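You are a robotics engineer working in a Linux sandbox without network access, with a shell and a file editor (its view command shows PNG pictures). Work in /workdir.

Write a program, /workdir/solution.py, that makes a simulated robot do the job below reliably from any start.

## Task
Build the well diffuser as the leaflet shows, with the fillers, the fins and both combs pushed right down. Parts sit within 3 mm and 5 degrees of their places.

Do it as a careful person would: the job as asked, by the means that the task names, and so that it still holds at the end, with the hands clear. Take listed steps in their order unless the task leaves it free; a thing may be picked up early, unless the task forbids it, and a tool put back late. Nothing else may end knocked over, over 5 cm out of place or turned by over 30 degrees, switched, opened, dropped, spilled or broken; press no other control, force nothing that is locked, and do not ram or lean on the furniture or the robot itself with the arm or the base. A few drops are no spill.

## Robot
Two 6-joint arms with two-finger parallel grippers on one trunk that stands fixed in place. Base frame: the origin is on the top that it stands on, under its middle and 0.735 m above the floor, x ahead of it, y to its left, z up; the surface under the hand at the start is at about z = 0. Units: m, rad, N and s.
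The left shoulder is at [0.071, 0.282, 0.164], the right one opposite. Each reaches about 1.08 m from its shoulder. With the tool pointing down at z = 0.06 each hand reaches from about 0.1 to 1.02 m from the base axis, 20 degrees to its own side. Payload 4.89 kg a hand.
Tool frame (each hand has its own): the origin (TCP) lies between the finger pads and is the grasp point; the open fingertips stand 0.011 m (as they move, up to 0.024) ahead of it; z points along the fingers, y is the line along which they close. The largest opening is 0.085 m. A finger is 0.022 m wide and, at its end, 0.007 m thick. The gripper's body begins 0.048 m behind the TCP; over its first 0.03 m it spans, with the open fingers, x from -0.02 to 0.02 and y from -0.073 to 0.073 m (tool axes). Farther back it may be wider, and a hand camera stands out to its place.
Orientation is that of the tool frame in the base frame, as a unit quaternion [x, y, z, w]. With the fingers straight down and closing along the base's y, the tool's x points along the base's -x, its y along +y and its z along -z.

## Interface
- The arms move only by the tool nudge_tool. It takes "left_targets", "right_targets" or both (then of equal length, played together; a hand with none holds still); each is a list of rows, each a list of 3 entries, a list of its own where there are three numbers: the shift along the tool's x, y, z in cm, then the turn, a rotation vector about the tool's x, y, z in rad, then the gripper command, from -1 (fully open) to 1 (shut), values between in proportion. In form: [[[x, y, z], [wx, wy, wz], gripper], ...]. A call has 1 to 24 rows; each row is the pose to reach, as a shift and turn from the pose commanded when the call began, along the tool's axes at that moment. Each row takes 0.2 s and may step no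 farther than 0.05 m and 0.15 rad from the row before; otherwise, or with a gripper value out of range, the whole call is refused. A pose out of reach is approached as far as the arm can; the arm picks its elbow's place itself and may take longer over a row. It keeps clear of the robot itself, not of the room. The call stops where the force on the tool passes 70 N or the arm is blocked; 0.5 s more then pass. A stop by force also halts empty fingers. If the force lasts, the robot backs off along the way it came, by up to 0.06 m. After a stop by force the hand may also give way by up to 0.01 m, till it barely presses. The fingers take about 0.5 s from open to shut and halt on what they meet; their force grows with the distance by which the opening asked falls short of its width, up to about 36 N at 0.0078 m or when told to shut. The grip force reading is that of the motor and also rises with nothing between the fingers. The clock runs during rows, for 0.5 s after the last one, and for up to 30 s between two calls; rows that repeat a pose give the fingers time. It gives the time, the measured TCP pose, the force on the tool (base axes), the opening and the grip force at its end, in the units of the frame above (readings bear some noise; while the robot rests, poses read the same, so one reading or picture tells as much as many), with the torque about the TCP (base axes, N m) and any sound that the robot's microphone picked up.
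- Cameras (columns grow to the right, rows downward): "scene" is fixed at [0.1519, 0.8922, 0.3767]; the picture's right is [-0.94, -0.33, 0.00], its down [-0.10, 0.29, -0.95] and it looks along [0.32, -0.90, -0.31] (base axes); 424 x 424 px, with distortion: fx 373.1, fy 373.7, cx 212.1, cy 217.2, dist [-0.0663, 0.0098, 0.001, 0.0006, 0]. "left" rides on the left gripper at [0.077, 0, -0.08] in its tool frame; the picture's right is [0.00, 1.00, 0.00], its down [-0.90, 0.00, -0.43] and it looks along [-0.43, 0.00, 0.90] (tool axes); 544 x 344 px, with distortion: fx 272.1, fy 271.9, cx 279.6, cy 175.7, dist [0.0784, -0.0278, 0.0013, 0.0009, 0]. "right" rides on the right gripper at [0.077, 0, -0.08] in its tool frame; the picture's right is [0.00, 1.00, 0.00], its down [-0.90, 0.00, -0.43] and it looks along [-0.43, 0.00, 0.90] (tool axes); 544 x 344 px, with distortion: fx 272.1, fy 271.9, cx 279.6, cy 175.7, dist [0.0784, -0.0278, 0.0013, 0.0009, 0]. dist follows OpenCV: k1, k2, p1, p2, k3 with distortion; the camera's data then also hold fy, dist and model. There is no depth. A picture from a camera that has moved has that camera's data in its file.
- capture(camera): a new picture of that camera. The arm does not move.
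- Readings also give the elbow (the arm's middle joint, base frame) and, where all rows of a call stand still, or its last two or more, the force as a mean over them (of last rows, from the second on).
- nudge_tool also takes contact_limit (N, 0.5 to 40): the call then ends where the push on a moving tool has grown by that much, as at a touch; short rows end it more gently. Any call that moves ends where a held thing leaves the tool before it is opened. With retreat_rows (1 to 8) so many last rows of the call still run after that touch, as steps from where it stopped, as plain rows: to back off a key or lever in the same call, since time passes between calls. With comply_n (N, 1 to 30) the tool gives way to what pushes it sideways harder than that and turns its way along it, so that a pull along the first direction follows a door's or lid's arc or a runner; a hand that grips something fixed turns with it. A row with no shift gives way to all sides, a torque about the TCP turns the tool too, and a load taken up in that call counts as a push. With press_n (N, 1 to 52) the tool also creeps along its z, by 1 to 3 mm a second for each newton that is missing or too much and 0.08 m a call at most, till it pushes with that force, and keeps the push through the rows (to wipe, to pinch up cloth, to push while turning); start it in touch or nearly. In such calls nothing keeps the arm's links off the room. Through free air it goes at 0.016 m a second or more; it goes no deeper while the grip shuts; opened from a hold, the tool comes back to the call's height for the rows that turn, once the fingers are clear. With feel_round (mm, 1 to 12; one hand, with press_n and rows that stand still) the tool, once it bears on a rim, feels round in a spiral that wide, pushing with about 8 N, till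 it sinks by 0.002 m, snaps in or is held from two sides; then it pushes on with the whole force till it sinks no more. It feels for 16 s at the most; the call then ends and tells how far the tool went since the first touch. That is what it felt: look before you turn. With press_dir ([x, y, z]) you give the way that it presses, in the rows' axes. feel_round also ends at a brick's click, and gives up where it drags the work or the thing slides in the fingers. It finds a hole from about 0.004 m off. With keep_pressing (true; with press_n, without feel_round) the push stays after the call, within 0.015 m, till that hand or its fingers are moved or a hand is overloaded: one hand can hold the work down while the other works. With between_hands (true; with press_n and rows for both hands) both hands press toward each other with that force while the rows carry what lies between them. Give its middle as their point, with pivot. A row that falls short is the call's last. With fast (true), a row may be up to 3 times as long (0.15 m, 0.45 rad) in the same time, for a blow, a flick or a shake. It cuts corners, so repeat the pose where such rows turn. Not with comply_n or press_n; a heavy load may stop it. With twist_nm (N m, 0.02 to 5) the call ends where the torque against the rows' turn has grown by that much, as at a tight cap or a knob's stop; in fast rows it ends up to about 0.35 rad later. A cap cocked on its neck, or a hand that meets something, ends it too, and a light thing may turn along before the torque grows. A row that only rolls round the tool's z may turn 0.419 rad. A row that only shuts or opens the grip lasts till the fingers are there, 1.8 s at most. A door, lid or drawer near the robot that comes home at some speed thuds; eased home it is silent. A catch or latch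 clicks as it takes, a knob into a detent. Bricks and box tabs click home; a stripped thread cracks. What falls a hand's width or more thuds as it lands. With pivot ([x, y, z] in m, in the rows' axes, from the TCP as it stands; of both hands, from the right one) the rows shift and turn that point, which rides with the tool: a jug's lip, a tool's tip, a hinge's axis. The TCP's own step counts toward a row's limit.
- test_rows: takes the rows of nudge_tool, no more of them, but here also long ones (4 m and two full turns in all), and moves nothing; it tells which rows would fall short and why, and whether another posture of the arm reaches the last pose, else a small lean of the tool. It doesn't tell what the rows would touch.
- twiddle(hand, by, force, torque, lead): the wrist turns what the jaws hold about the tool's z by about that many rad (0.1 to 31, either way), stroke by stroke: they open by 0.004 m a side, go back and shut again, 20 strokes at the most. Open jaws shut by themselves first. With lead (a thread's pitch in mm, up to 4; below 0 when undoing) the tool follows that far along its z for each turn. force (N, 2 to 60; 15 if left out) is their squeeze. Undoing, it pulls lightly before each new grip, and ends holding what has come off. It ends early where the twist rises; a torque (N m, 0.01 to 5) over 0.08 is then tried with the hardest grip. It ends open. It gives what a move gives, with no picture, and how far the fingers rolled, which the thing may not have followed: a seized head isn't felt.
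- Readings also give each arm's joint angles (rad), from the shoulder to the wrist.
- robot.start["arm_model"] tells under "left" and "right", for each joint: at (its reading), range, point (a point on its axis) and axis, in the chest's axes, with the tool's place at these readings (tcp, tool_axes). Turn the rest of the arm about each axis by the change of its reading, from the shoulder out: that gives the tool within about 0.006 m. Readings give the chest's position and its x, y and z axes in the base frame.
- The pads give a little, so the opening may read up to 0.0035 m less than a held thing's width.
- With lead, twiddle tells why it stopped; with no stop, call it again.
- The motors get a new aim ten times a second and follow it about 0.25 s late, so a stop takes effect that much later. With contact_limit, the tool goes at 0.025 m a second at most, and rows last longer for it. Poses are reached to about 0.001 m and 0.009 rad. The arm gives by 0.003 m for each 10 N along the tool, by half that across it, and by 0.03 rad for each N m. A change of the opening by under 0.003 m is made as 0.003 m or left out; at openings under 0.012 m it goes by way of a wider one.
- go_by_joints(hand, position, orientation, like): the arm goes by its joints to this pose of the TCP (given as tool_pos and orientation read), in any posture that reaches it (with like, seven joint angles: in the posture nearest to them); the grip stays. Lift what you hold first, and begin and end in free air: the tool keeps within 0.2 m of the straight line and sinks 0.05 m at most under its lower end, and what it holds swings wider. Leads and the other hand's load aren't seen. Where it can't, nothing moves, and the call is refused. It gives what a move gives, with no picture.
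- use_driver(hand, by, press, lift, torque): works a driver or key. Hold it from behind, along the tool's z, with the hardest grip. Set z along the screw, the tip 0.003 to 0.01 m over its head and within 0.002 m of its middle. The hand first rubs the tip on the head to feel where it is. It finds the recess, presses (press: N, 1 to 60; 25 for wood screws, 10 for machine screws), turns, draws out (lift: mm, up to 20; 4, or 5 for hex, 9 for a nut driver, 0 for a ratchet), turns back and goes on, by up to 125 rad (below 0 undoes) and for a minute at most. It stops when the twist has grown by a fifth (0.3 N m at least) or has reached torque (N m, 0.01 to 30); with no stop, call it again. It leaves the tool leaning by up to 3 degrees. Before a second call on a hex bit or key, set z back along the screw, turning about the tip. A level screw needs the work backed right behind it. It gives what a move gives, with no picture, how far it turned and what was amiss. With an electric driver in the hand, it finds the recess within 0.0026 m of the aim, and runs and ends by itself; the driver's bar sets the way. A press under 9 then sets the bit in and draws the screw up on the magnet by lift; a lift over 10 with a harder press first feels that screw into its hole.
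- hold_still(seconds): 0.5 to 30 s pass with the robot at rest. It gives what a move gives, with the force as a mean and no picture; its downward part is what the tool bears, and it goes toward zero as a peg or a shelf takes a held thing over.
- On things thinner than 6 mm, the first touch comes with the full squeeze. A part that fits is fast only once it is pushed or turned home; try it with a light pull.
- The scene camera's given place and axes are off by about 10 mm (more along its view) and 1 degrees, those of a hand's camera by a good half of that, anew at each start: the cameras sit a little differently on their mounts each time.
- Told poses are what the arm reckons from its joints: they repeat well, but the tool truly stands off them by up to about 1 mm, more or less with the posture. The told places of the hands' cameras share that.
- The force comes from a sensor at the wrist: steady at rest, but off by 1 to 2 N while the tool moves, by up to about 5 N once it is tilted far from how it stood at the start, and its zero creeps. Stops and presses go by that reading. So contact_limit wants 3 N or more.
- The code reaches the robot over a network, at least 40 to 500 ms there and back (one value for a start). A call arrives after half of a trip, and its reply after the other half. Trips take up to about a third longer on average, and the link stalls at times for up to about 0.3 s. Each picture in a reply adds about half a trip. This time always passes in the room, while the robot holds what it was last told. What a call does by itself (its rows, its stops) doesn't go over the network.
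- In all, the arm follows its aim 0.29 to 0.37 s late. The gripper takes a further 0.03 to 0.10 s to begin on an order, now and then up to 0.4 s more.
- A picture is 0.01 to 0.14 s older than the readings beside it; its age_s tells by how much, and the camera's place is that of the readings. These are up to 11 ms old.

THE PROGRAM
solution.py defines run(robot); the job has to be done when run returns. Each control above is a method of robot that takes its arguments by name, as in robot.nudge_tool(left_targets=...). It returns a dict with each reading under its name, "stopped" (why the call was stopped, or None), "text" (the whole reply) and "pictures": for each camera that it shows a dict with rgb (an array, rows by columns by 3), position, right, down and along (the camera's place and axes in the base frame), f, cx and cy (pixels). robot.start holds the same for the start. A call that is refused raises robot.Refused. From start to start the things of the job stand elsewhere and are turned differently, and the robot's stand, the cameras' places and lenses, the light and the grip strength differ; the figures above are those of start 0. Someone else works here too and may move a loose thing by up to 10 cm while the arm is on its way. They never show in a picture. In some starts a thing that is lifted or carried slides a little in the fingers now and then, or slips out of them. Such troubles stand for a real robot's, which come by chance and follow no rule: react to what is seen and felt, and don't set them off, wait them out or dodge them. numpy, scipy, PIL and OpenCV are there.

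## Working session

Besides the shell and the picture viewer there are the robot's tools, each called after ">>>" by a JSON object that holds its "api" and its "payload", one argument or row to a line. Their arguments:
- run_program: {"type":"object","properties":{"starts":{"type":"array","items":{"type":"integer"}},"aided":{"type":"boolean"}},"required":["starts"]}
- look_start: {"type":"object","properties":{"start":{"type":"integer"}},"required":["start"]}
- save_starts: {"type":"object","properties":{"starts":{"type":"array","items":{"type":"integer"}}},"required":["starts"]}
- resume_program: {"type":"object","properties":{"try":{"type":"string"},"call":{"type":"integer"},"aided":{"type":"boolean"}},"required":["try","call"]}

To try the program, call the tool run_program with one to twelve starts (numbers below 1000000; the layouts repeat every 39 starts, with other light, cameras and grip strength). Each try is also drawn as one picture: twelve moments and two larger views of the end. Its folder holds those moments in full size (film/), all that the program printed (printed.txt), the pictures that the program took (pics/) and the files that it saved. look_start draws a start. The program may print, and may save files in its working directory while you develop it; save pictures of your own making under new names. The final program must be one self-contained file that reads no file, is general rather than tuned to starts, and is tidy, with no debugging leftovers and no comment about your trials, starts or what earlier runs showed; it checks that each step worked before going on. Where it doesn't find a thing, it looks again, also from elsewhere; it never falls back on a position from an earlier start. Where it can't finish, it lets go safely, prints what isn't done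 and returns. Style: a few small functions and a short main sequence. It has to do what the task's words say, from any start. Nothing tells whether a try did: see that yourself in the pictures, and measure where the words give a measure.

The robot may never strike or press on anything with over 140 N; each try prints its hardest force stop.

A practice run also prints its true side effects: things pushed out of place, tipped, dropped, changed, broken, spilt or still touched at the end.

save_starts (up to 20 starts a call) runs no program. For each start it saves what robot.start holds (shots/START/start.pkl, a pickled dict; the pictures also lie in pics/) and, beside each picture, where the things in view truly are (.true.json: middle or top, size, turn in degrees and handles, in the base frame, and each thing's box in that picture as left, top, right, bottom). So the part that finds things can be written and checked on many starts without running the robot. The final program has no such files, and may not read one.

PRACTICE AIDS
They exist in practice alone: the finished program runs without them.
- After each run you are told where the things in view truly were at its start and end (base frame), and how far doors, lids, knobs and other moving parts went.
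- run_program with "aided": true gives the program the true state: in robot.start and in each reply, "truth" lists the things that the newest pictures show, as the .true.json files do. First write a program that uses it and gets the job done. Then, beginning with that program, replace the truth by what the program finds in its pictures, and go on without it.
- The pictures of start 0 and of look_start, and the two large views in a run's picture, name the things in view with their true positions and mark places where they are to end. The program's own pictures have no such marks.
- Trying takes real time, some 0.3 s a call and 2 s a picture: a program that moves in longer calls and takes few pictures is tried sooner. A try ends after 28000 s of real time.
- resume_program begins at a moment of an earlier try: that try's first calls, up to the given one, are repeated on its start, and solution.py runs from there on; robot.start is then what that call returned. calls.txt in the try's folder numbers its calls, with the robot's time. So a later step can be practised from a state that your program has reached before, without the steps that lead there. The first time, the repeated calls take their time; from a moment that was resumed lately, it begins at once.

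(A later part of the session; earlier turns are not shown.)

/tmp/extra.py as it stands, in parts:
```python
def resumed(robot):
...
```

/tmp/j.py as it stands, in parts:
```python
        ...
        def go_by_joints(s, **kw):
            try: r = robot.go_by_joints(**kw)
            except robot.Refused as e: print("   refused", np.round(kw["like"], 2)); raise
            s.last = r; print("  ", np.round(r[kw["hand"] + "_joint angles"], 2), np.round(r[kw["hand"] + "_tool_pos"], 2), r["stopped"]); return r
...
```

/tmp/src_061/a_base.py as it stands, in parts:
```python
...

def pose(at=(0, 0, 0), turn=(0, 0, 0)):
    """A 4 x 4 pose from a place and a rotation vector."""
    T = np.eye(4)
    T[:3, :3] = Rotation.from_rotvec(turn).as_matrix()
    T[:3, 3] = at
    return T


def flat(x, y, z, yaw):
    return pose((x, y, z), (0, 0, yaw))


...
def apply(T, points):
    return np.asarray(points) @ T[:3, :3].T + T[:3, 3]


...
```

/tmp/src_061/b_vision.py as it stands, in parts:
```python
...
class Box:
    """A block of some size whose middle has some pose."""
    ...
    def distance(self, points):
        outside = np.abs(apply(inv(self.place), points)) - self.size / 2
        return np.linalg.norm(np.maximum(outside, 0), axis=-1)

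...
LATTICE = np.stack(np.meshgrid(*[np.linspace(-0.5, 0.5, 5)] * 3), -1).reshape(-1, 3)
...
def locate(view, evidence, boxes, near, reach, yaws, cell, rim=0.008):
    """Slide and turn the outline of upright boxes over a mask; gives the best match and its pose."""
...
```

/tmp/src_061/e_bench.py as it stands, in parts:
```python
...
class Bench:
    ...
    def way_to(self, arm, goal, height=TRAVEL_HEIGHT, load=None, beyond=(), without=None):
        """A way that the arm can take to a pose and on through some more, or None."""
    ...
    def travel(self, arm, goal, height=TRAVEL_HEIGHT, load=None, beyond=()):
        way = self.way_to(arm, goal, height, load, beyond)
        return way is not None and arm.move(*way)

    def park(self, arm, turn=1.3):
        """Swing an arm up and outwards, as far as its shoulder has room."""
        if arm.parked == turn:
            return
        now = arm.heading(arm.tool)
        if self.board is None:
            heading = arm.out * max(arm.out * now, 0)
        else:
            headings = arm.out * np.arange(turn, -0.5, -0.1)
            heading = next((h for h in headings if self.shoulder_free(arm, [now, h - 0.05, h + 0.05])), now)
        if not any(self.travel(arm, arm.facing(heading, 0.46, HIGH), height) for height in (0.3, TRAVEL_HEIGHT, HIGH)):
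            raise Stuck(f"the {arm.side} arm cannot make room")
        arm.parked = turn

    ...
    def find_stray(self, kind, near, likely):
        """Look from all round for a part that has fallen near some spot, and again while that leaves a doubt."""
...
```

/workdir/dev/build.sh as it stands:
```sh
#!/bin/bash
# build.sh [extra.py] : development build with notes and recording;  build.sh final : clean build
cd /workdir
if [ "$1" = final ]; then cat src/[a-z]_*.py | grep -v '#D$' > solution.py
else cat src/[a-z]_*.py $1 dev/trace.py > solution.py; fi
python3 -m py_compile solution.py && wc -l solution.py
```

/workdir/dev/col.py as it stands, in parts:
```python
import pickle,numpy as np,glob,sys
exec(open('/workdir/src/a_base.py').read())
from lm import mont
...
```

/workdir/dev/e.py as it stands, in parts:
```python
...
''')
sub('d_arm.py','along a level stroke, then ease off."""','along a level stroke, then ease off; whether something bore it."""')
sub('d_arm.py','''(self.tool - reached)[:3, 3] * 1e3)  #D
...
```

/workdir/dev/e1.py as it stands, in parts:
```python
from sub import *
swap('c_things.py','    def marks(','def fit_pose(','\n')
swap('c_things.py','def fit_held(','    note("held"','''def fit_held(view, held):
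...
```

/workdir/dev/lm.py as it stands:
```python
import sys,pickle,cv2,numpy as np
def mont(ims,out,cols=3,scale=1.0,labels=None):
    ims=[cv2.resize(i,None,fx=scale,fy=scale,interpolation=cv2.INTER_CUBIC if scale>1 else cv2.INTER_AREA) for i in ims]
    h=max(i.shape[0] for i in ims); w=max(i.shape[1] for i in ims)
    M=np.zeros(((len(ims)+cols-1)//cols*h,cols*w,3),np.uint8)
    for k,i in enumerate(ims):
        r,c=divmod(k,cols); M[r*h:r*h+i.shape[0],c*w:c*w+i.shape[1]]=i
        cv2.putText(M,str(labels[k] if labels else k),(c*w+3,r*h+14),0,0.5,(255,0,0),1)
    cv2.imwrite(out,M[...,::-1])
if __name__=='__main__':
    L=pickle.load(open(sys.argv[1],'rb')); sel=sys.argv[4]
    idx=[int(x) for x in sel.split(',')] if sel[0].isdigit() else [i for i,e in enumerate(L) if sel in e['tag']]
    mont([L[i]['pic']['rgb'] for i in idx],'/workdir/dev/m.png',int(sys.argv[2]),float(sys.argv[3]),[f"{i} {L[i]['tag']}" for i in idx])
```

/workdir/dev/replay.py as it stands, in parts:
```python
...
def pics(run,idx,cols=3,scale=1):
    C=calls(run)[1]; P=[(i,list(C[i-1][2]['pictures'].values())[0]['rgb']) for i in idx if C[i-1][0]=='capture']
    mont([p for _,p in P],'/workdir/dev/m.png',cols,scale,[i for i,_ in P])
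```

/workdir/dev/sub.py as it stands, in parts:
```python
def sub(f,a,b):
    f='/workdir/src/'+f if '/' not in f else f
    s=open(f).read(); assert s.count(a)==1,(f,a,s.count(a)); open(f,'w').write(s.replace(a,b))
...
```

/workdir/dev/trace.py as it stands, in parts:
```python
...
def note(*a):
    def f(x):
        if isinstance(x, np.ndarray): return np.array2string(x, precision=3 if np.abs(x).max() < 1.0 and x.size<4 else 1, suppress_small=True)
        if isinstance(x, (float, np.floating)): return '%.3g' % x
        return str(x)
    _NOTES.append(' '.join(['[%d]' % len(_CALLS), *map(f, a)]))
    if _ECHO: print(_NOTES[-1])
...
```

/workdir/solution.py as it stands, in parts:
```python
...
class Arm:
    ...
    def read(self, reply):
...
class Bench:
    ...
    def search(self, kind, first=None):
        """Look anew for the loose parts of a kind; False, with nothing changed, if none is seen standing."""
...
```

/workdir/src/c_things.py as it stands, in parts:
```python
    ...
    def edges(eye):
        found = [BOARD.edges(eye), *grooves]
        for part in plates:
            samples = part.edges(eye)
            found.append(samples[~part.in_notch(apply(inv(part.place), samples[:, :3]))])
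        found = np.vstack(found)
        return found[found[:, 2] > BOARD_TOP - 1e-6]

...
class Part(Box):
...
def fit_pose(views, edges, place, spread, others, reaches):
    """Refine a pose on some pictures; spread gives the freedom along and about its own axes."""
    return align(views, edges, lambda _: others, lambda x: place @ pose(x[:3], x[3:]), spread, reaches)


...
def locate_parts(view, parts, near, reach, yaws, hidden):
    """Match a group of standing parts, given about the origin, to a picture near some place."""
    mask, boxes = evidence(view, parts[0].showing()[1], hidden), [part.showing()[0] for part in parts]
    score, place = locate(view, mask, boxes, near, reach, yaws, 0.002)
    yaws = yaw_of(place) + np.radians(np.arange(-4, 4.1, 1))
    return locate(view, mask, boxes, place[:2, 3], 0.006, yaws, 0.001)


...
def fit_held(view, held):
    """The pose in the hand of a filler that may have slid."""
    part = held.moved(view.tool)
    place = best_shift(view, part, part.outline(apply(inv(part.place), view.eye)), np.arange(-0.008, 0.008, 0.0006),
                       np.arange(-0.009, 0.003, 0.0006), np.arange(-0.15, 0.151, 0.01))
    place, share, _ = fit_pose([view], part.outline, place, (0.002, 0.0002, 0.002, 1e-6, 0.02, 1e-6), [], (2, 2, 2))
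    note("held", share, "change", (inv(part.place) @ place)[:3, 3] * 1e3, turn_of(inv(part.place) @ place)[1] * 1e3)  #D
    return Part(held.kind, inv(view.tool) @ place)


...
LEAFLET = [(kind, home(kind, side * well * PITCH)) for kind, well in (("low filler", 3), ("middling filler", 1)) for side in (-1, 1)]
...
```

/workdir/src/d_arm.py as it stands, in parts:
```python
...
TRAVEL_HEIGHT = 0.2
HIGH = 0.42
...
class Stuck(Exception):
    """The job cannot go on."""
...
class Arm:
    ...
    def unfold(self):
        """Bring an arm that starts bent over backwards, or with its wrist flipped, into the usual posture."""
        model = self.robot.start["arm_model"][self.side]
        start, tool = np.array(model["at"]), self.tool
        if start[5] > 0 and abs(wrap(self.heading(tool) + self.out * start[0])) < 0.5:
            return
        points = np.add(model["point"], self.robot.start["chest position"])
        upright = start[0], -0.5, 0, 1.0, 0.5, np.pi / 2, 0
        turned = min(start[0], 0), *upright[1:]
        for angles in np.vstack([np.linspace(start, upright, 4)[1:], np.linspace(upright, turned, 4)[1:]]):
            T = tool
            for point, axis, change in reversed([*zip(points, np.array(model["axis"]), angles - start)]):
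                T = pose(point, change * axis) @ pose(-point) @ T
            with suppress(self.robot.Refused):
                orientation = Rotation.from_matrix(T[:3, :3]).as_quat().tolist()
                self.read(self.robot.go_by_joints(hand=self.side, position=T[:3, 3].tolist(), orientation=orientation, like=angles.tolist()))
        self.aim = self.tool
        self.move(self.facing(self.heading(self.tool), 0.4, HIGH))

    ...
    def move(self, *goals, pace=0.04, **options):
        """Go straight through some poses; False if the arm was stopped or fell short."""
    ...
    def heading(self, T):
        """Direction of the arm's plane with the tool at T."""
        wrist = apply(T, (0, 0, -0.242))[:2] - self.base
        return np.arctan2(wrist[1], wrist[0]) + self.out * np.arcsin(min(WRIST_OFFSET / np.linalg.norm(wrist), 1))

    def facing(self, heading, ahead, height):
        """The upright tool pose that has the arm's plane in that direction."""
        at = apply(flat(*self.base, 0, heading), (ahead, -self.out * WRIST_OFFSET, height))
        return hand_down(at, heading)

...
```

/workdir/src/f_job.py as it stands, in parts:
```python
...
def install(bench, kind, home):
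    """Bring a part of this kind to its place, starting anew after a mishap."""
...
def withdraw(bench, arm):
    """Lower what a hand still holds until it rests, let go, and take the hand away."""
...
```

```bash
cd /workdir/dev; cat ../src/c_ustrays.py; python3 -c "
from replay import *
pics('070_start152',[466,469,472,475,478,481,484,488,445],3,1)"
```

```text
# ---------------------------------------------------------------- a part that has fallen

UPSIDE_DOWN = pose(turn=(np.pi, 0, 0))


def unexplained(view, wood, known):
    """Per pixel, how much its colour speaks for or against a stray part of this wood."""
    own = view.wood(wood)
    gain = np.where(own, 1, -1).astype(np.float32)
    for box in known:
        area = ndimage.binary_dilation(view.covered([box]), iterations=2)
        gain[area] = np.clip(gain[area], -0.3, 0.1 if own[area].sum() > 0.45 * area.sum() else 0.4)
    gain[view.covered(view.fingers)] = 0
    return cv2.GaussianBlur(gain, (0, 0), 1.5)


def cover(views, gains, size, turns, spots):
    """For many poses of a block, how well its faces cover the unexplained wood in all pictures."""
    steps = [(np.arange(n) + 0.5) / n - 0.5 for n in np.minimum(size // 0.01 + 1, 7)]
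    total = 0
    for axis in range(3):
        face = np.stack(np.meshgrid(*steps[:axis], [0.5], *steps[axis + 1:]), -1).reshape(-1, 3) * size @ turns.transpose(0, 2, 1)
        for view, gain in zip(views, gains):
            facing = np.sum(turns[:, :, axis] * (view.eye - spots), 1) / np.linalg.norm(view.eye - spots, axis=1) ** 3 * view.eye[2] ** 2
            points = spots[:, None] + np.sign(facing)[:, None, None] * face
            total += sample(gain, view.project(points)).mean(1) * np.abs(facing) * size.min() / size[axis]
    return total / len(views)


def best_cover(views, gains, size, near, reach, chance):
    """Breed poses of a block about some spot towards the one that covers best."""
    n = 3000
    rolls = np.where(chance.random(n) < 0.6, chance.integers(2, size=n) * np.pi / 2, chance.uniform(0, np.pi, n))
    turns = Rotation.from_euler("ZX", np.column_stack([chance.uniform(0, np.pi, n), rolls])).as_matrix()
    spots = chance.uniform((-reach, -reach, -0.1), (reach, reach, 0.1), (n, 3)) + (*near[:2], 0)
    levers = np.array([0.03, 0.4 * size[0], 0.4 * size[0]])
    for stride in np.geomspace(0.02, 0.0015, 20):
        spots[:, 2] = np.maximum(spots[:, 2], np.abs(turns[:, 2]) @ size / 2)
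        scores = cover(views, gains, size, turns, spots) - 0.3 * np.linalg.norm(spots[:, :2] - near[:2], axis=1) - spots[:, 2]
        parents = np.repeat(np.argsort(-scores)[:40], 12)
        noise = stride * chance.normal(size=(2, len(parents), 3)) * chance.random((2, len(parents), 3))
        noise[:, 0] = 0
        spots = spots[parents] + np.einsum("nij,nj->ni", turns[parents], noise[0] * (size[0] / 0.08, 1, 1))
        turns = turns[parents] @ Rotation.from_rotvec(noise[1] / levers).as_matrix()
    return pose(spots[0], Rotation.from_matrix(turns[0]).as_rotvec())


def cut_contrast(views, part, hidden):
    """How clearly a part's notches or holes show where they should; a middling value if no picture can tell."""
    points = part.cuts()
    contrasts = []
    for view in views:
        eye = apply(inv(part.place), view.eye)
        if (abs(eye[1]) if part.thin else -eye[2]) > 0.5 * np.linalg.norm(eye):
            light = np.log(view.light + 0.002)
            light[view.covered([*view.fingers, *hidden])] = np.nan
            left, cut, right = sample(light, view.project(apply(part.place, [points + (x, 0, 0) for x in (-0.008, 0, 0.008)])), np.nan)
            contrasts += [*np.minimum(np.linalg.norm(cut - left, axis=1), np.linalg.norm(cut - right, axis=1))]
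    contrasts = np.array(contrasts)[np.isfinite(contrasts)]
    return np.median(contrasts) if len(contrasts) else 0.4


def right_way_up(views, part, hidden=()):
    ways = [part, Part(part.kind, part.place @ UPSIDE_DOWN)]
    note("  cuts", [round(float(cut_contrast(views, way, hidden)), 2) for way in ways])  #D
    return max(ways, key=lambda way: cut_contrast(views, way, hidden))


def laid_flat(part):
    """A part that lies about flat on the bench top, set quite flat."""
    axis = np.abs(part.place[2, :3]).argmax()
    if np.abs(part.corners()[:, 2] - part.size[axis] / 2).max() > part.size[axis] / 2 + 0.004:
        return part
    up = part.place[:3, axis] * np.sign(part.place[2, axis])
    place = pose(turn=np.cross(up, (0, 0, 1))) @ part.place
    place[:3, 3] = *part.place[:2, 3], part.size[axis] / 2
    return Part(part.kind, place)


def locate_stray(views, kind, known, near, likely):
    """A part in any pose near a spot or at some likely ones, and how sure that is."""
    def fit(guess):
        place, share, _ = fit_pose(views, part.outline, guess, [0.005] * 3 + [0.1] * 3, cores, (6, 4, 2, 2))
        covering = cover(views, gains, part.size, place[None, :3, :3], place[None, :3, 3])[0]
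        clash = sum(np.mean(box.distance(apply(place, LATTICE * part.size * 0.8)) == 0) for box in rigid)
        note("  stray?", share, covering, clash, place[:3, 3], place[2, :3])  #D
        return share + 0.5 * min(covering, 0.6) - 2 * clash, place

    part, chance = Part(kind, np.eye(4)), np.random.default_rng(len(views))
    gains = [unexplained(view, part.wood, known) for view in views]
    cores = [Box(box.size - 0.003, box.place) for box in known]
    rigid = [box for box in known if isinstance(box, Part) and {box.kind, kind} != {"fin", "comb"}]  # those two interlock
    guesses = [place for place in likely if np.linalg.norm(place[:2, 3] - near[:2]) < 0.2]
    guesses += [best_cover(views, gains, part.size, near, reach, chance) for reach in (0.06, 0.1, 0.15, 0.25)]
    best = max(map(fit, guesses), key=lambda found: found[0])
    rolls = [pose(turn=(k * np.pi / 4, 0, 0)) for k in (1, 2, 3)]
    slides = [shift(x, 0, z) for x, z in ((-0.02, 0), (0.02, 0), (-0.01, 0), (0.01, 0), (0, -0.006), (0, 0.006), (0, 0))]
    for change in slides if part.thin else rolls:
        best = max(best, fit(best[1] @ change), key=lambda found: found[0])
    return right_way_up(views, laid_flat(Part(kind, best[1]))), best[0]
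```

View /workdir/dev/m.png

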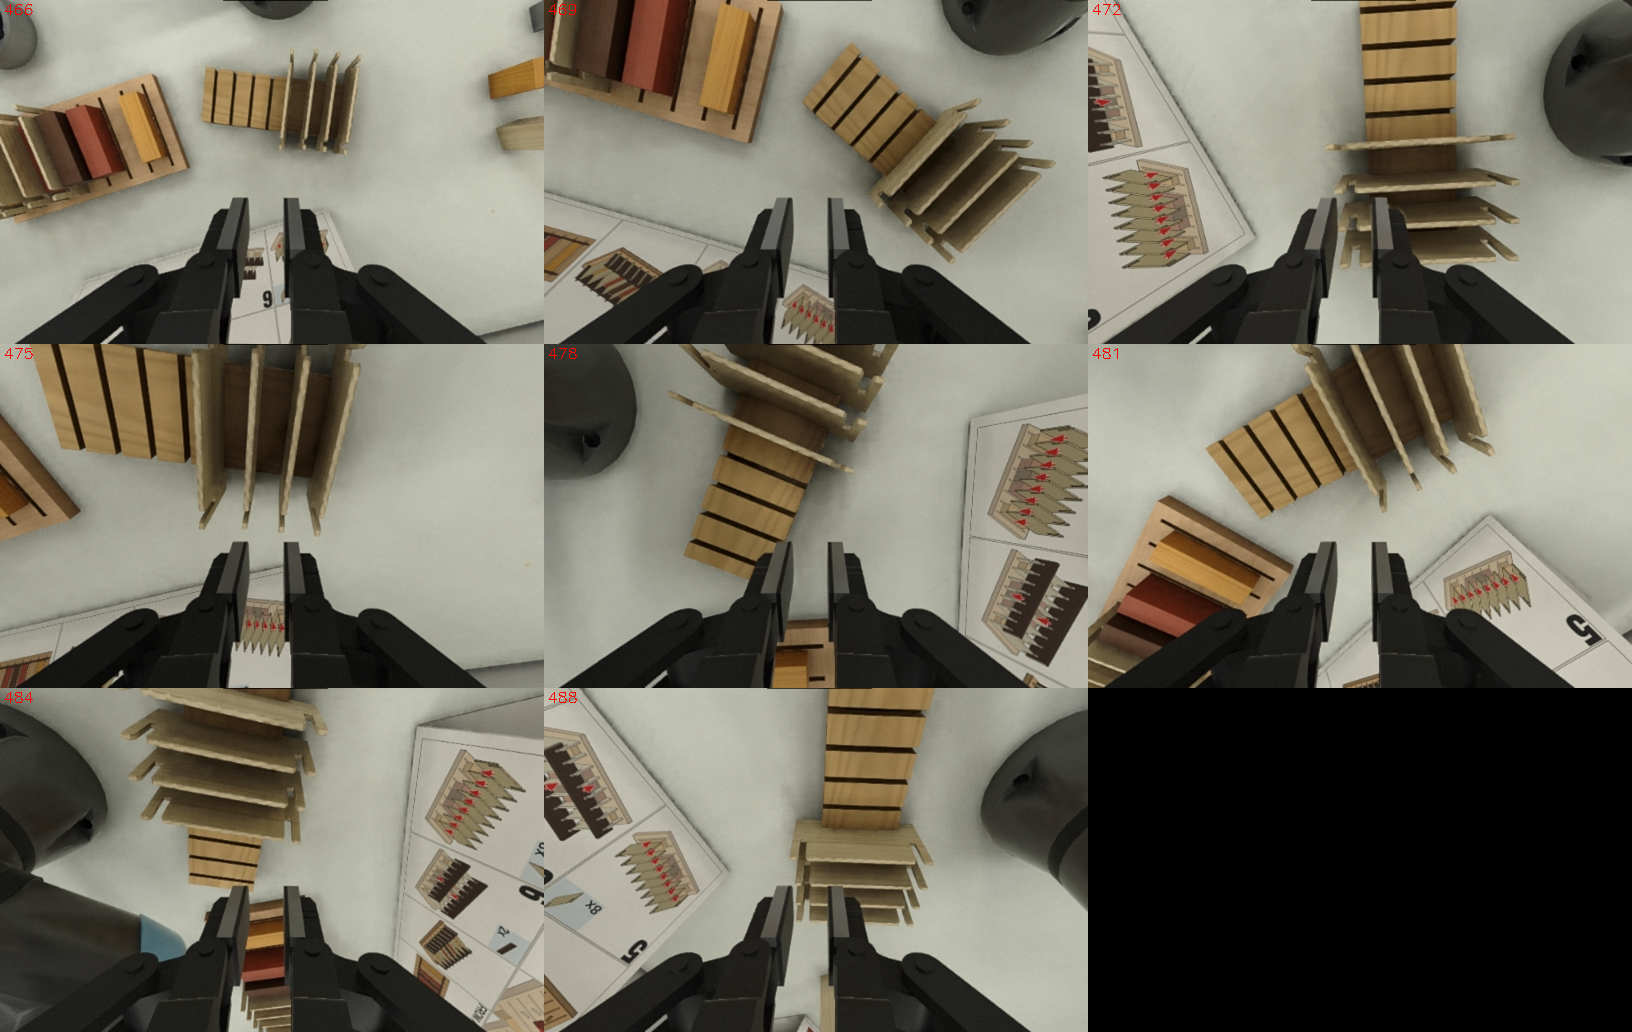

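```bash
cd /workdir/dev; ls strays | wc -l; ls strays | head -50 | tr '\n' ' '; grep -l "strays/" *.py; for f in $(grep -l "strays/" *.py); do echo "--- $f"; cat $f | cut -c1-220; done | head -70
```

```text
68
031_start0_123.pkl 031_start0_158.pkl 031_start0_193.pkl 031_start0_228.pkl 031_start0_307.pkl 031_start0_388.pkl 031_start0_465.pkl 031_start0_528.pkl 031_start0_620.pkl 031_start0_687.pkl 031_start0_87.pkl 031_start7_189.pkl 032_start0_188.pkl 032_start0_291.pkl 032_start0_316.pkl 032_start0_421.pkl 032_start0_88.pkl 032_start3_246.pkl 032_start3_93.pkl 032_start7_156.pkl 032_start7_194.pkl 032_start7_307.pkl 032_start9_198.pkl 032_start9_255.pkl 032_start9_289.pkl 032_start9_322.pkl 032_start9_355.pkl 032_start9_388.pkl 032_start9_422.pkl 032_start9_457.pkl 035_start23_254.pkl 035_start23_606.pkl 035_start23_631.pkl 035_start23_656.pkl 036_start28_116.pkl 036_start28_154.pkl 036_start28_193.pkl 036_start28_306.pkl 036_start28_347.pkl 036_start28_861.pkl 036_start33_324.pkl 036_start33_632.pkl 039_start0_394.pkl 039_start0_495.pkl 039_start0_778.pkl 039_start10_1036.pkl 039_start10_1061.pkl 039_start10_1100.pkl 039_start10_282.pkl 039_start10_383.pkl t25.py
t35.py
--- t25.py
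"""t25.py [filter] : evaluate the stray finder;  t25.py name show [view indices]"""
from replay import *
import sys,cv2,time
ns={'note':lambda *a:None}; exec(source(),ns)
def load(f):
    d=pickle.load(open(f,'rb')); views=[]
    for p,m,o in d['views']: v=ns['View'](p,m,o); v.rgb=p['rgb']; views.append(v)
    known=[ns['Part'](k,P) if k else ns['Box'](s,P) for k,s,P in d['known']]
    return d,views,known
def draw(v,part,im=None):
    im=v.rgb.copy() if im is None else im
    for p in v.project(ns['apply'](part.place,part.outline(ns['apply'](np.linalg.inv(part.place),v.eye))[:,:3])): cv2.circle(im,(int(round(p[0])),int(round(p[1]))),0,(0,0,255),-1)
    return im
def judge(d,part):
    if not d['truth']: return 'no truth'
    t=min(d['truth'],key=lambda t:np.linalg.norm(t['centre']-part.place[:3,3])); tilt=np.degrees(np.arccos(np.clip(part.place[2,2],-1,1)))
    return 'off %5.1f tilt %3d mine %3.0f  from near %.0f'%(np.linalg.norm(t['centre']-part.place[:3,3])*1e3,t['tilt'],tilt,np.linalg.norm((t['centre']-d['near'])[:2])*1e3)
def one(f):
    d,views,known=load(f); t=time.time(); part,score=ns['locate_stray'](views,d['kind'],known,d['near'],d['likely'])
    return ' '.join([os.path.basename(f)[:-4].ljust(18),d['kind'][:6].ljust(6),str(len(views)),'score %.2f'%score,judge(d,part),'%.0fs'%(time.time()-t)])
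if __name__=='__main__':
  if len(sys.argv)>2:
    d,views,known=load(f'strays/{sys.argv[1]}.pkl'); ns['note']=print
    part,score=ns['locate_stray'](views,d['kind'],known,d['near'],d['likely']); print(score,judge(d,part),d['near'],{(tuple(t['centre']),t['yaw'],t['tilt']) for t in d['truth']})
    ims=[]
    for v in views[1::2][:3] if len(sys.argv)<4 else [views[int(k)] for k in sys.argv[3]]:
        g=ns['unexplained'](v,part.wood,known)
        ims+=[draw(v,part),draw(v,part,np.repeat((g*127+128).astype(np.uint8)[...,None],3,2))]
    mont(ims[::2]+ims[1::2],'m.png',3,1)
  else:
    import multiprocessing as mp
    F=[f for f in sorted(glob.glob('strays/*.pkl')) if len(sys.argv)<2 or sys.argv[1] in f+pickle.load(open(f,'rb'))['kind']]
    with mp.Pool(2) as p:
        for r in p.imap(one,F): print(r,flush=True)
--- t35.py
from replay import *
import multiprocessing as mp
def one(run):
    out=[]
    C=calls(run)[1]
    def patch(ns):
        old=ns['locate_stray']
        def ls(views,kind,known,near,likely):
            T=[t for v in views for t in C[v.call-1][2].get('truth',[]) if kind in t['name'].replace(' well','') and 'holder' not in t['name']]
            out.append(dict(run=run,call=ns['R'].i,kind=kind,near=near,likely=likely,truth=T,known=[(getattr(b,'kind',None),b.size,b.place) for b in known],
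              views=[(list(C[v.call-1][2]['pictures'].values())[0],v.mount,v.opening) for v in views]))
            return old(views,kind,known,near,likely)
        ns['locate_stray']=ls
        V=ns['View'].__init__
        def init(s,p,m,o): V(s,p,m,o); s.opening=o; ns['views'].clear()
        ns['View'].__init__=init
    replay(run,patch=patch)
    for o in out: pickle.dump(o,open(f'/workdir/dev/strays/{run}_{o["call"]}.pkl','wb'))
    return run,len(out)
if __name__=='__main__':
    os.makedirs('strays',exist_ok=True)
    with mp.Pool(2,maxtasksperchild=1) as p:
        for r in p.imap(one,sys.argv[1:]): print(r,flush=True)
```

```bash
cd /workdir/dev; export OMP_NUM_THREADS=1 OPENBLAS_NUM_THREADS=1; python3 t35.py 070_start152 070_start153 070_start155 070_start149 070_start151 070_start145; sed -i "s/'%.0fs'%(time.time()-t)/str(np.round(part.place[:3,3]*1e3).astype(int).tolist())/" t25.py; timeout 450 python3 t25.py > /tmp/before.txt; wc -l /tmp/before.txt
```

```text
Not finished: the left arm cannot make room. Still to go in: fin, fin, fin, fin, comb, comb
('070_start152', 2)
('070_start153', 5)
('070_start155', 1)
('070_start149', 1)
('070_start151', 2)
('070_start145', 1)
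80 /tmp/before.txt
```

```bash
cd /workdir/dev; export OMP_NUM_THREADS=1 OPENBLAS_NUM_THREADS=1; cat > e2.py <<'E'
from sub import *
sub('c_ustrays.py','''        clash = sum(np.mean(box.distance(apply(place, LATTICE * part.size * 0.8)) == 0) for box in rigid)
''','''        solid = rigid if part.thin and abs(place[2, 1]) < 0.3 else rigid + slotted
        clash = sum(np.mean(box.distance(apply(place, LATTICE * part.size * 0.8)) == 0) for box in solid)
''')
sub('c_ustrays.py','''  # those two interlock
''','''  # those two interlock
    slotted = [Box(box.size - 0.006, box.place) for box in known if not isinstance(box, Part)]  # they take upright plates only
''')
sub('e_bench.py','''        if not any(self.travel(arm, arm.facing(heading, 0.46, HIGH), height) for height in (0.3, TRAVEL_HEIGHT, HIGH)):
            raise Stuck(f"the {arm.side} arm cannot make room")
''','''        way = next(filter(None, (self.way_to(arm, arm.facing(heading, 0.46, HIGH), height) for height in (0.3, TRAVEL_HEIGHT, HIGH))), None)
        if way is None:
            raise Stuck(f"the {arm.side} arm cannot make room")
        if not arm.move(*way):  # something unseen is in the way
            there = arm.heading(arm.tool)
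            self.travel(arm, arm.facing(there + np.clip(now - there, -0.3, 0.3), 0.46, HIGH), 0.3)
''')
E
python3 e2.py; timeout 500 python3 t25.py > /tmp/after.txt; diff /tmp/before.txt /tmp/after.txt
```

```text
59c59
< 039_start10_999    comb   2 score 0.61 off 264.2 tilt   0 mine 106  from near 312 [275, -575, 22]
---
> 039_start10_999    comb   2 score 0.87 off 259.9 tilt   0 mine  13  from near 312 [257, -559, 11]
74c74
< 070_start152_488   fin    8 score 0.93 no truth [231, 299, 16]
---
> 070_start152_488   fin    8 score 0.85 no truth [262, 354, 46]
```

```bash
cd /workdir/dev; cat > /tmp/y.py <<'E'


def run(robot):
    bench = resumed(robot)
    for arm in bench.arms: arm.torque = np.zeros(3); arm.aim = arm.tool
    try:
        kind, home = LEAFLET[len(bench.fitted)]
        bench.find_stray(kind, np.array([0.29, 0.322, 0.25]), [flat(0.261, 0.357, 0.045, np.radians(-29)), bench.board @ home])
        for kind, home in LEAFLET[len(bench.fitted):]:
            install(bench, kind, home)
            bench.fitted.append(Part(kind, home))
    except Stuck as why:
        print("Not finished:", why)
    for arm in bench.arms:
        withdraw(bench, arm)
E
python3 resume.py 070_start152 462 /tmp/y.py
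```

```text
1725 solution.py
```

>>> {"api": "resume_program", "payload": {
  "try": "070_start152",
  "call": 462
}}

```text
start 152: the program ran to its end; ended at 1125 s after 330 calls; force stops 0; side effects: none; picture: runs/071_start152/film.png
truly, at the start (base frame, m): grooved backboard middle [0.206, 0.041, 0.016], turned -94.0 degrees; low well filler middle [0.201, -0.145, 0.012], turned -89.0 degrees; low well filler middle [0.158, -0.201, 0.012], turned -96.0 degrees; middling well filler middle [0.19, -0.276, 0.018], turned -92.0 degrees; middling well filler middle [0.421, -0.152, 0.018], turned -114.0 degrees; high well filler middle [0.315, -0.286, 0.024], turned -80.0 degrees; plywood fin middle [0.299, 0.431, 0.045], turned -29.0 degrees; plywood fin middle [0.286, 0.406, 0.045], turned -29.0 degrees; plywood fin middle [0.272, 0.382, 0.045], turned -29.0 degrees; plywood fin middle [0.258, 0.357, 0.045], turned -29.0 degrees; plywood fin middle [0.244, 0.333, 0.045], turned -29.0 degrees; plywood fin middle [0.231, 0.308, 0.045], turned -29.0 degrees; plywood fin middle [0.217, 0.284, 0.045], turned -29.0 degrees; plywood fin middle [0.203, 0.26, 0.045], turned -29.0 degrees; walnut comb middle [0.367, -0.342, 0.04], turned 1.0 degrees; walnut comb middle [0.367, -0.378, 0.04], turned 1.0 degrees
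truly, at the end (base frame, m): grooved backboard middle [0.201, 0.042, 0.016], turned -94.0 degrees; low well filler middle [0.209, 0.143, 0.03], turned -94.0 degrees; middling well filler middle [0.204, 0.076, 0.036], turned -94.0 degrees; high well filler middle [0.202, 0.041, 0.042], turned -94.0 degrees; plywood fin middle [0.211, 0.16, 0.045], turned -4.0 degrees; plywood fin middle [0.208, 0.126, 0.045], turned -4.0 degrees; plywood fin middle [0.206, 0.092, 0.045], turned 176.0 degrees; plywood fin middle [0.203, 0.059, 0.045], turned 176.0 degrees; plywood fin middle [0.2, 0.025, 0.045], turned 176.0 degrees; plywood fin middle [0.198, -0.009, 0.045], turned 176.0 degrees; plywood fin middle [0.195, -0.043, 0.045], turned 176.0 degrees; plywood fin middle [0.193, -0.077, 0.045], turned 176.0 degrees; walnut comb middle [0.148, 0.046, 0.05], turned 86.0 degrees; four-inch tile block middle [0.448, 0.747, 0.051], turned -89.0 degrees; leaflet middle [0.453, -0.995, 0.133], turned -97.0 degrees; three-inch tile block middle [0.357, 0.677, 0.038], turned -101.0 degrees
```

```bash
cd /workdir; dev/build.sh final; cat > dev/lint.py <<'E'
import ast,collections,re
src=open('/workdir/solution.py').read(); T=ast.parse(src)
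for f in ast.walk(T):
    if isinstance(f,ast.FunctionDef):
        st={n.id for n in ast.walk(f) if isinstance(n,ast.Name) and isinstance(n.ctx,ast.Store)}|{a.arg for a in f.args.args}
        ld={n.id for n in ast.walk(f) if isinstance(n,ast.Name) and isinstance(n.ctx,ast.Load)}
        u=st-ld-{'_','self'}
        if u: print('unused',f.name,u)
        if f.end_lineno-f.lineno>25: print('long',f.name,f.end_lineno-f.lineno+1)
names=[n.name for n in ast.walk(T) if isinstance(n,(ast.FunctionDef,ast.ClassDef))]+[t.id for n in T.body if isinstance(n,ast.Assign) for x in n.targets for t in ast.walk(x) if isinstance(t,ast.Name)]
for n in names:
    if len(re.findall(r'\b%s\b'%n,src))<2: print('never used',n)
print('long lines',[(i,len(l)) for i,l in enumerate(src.split('\n'),1) if len(l)>140])
print([l for l in src.split('\n') if re.search(r'note\(|truth|leans\(|print\(',l)])
E
python3 dev/lint.py; head -5 solution.py; grep -n "#" solution.py | grep -v "# -----" | cut -c1-170
```

```text
1630 solution.py
long match_edges 30
unused locate_parts {'score'}
unused fit_held {'share'}
long gauge 28
long install 32
never used run
long lines [(748, 141)]
['        print(f"Not finished: {why}. Still to go in:", ", ".join(kind for kind, _ in LEAFLET[len(bench.fitted):]) or "nothing")']
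from contextlib import suppress
from itertools import islice

import cv2
import numpy as np
391:KINDS = {  # size (long side first, then the gripped one), wood, height of the middle as laid out
398:ROWS = {"fin": (8, 0.028, (0.08, 0.23, 0.026)), "comb": (2, 0.036, (0.16, 0.064, 0.026))}  # count, spacing, stand
553:    if part.kind == "comb":  # the fins hide its slots, but also fix it lengthwise
679:    rigid = [box for box in known if isinstance(box, Part) and {box.kind, kind} != {"fin", "comb"}]  # those two interlock
680:    slotted = [Box(box.size - 0.006, box.place) for box in known if not isinstance(box, Part)]  # they take upright plates only
696:GIVE = 0.00042  # how far the aim runs ahead of the hand for each newton of a push
716:        self.holding = None  # the opening on the part in the hand
718:        self.aim = self.tool  # the pose last commanded, from which rows count
915:ROUND_TRIP = [(0, 0.35, 0.42, 0), (0.6, 0.3, 0.3, -0.08), (1.4, 0.3, 0.24, 0), (0, -0.1, 0.24, 0.06),  # yaw, pitch, distance, aside
926:        self.fitted = []  # in the board's frame
928:        self.stray = None  # a part that has fallen
1022:        if not arm.move(*way):  # something unseen is in the way
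1303:    edgewise = width > 0.06  # then the fingers feel for what the plate lies on
1528:    overhang = held.size[0] / 2 - abs(inv(held.place)[0, 3])  # the shorter it is, the less a raised far end lifts the hand
1534:            for slack in (0.01, 0.002, 0.01) if held.kind == "fin" else (0.01,):  # closing loosely stands a fin upright
```

```bash
cd /workdir/dev; cat > e2.py <<'E'
from sub import *
sub('a_base.py','''from contextlib import suppress
''','''"""Build the well diffuser: five fillers, eight fins and two combs on the grooved board.

The hand cameras find the board and the parts by their colours and edges. Each part is looked at again before
it is gripped, gauged in the hand, fed into its place by touch, pushed home and checked. A part that has been
moved or has fallen is looked for and taken anew. The main sequence is run(), at the end.
"""
from contextlib import suppress
''')
sub('a_base.py','''def pose(at=''','''# ---------------------------------------------------------------- poses

def pose(at=''')
sub('c_things.py','''    score, place = locate(view, mask, boxes, near, reach, yaws, 0.002)''','''    _, place = locate(view, mask, boxes, near, reach, yaws, 0.002)''')
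sub('c_things.py','''    place, share, _ = fit_pose([view], part.outline, place, (0.002, 0.0002, 0.002, 1e-6, 0.02, 1e-6), [], (2, 2, 2))
    note("held", share, "change",''','''    place = fit_pose([view], part.outline, place, (0.002, 0.0002, 0.002, 1e-6, 0.02, 1e-6), [], (2, 2, 2))[0]
    note("held", 1, "change",''')
sub('d_arm.py','''                orientation = Rotation.from_matrix(T[:3, :3]).as_quat().tolist()
                self.read(self.robot.go_by_joints(hand=self.side, position=T[:3, 3].tolist(), orientation=orientation, like=angles.tolist()))''','''                at, turn = T[:3, 3].tolist(), Rotation.from_matrix(T[:3, :3]).as_quat().tolist()
                self.read(self.robot.go_by_joints(hand=self.side, position=at, orientation=turn, like=angles.tolist()))''')
E
python3 e2.py; cd ..; dev/build.sh final; python3 dev/lint.py; dev/build.sh
```

```text
1638 solution.py
long match_edges 30
long gauge 28
long install 32
long lines []
['        print(f"Not finished: {why}. Still to go in:", ", ".join(kind for kind, _ in LEAFLET[len(bench.fitted):]) or "nothing")']
1709 solution.py
```

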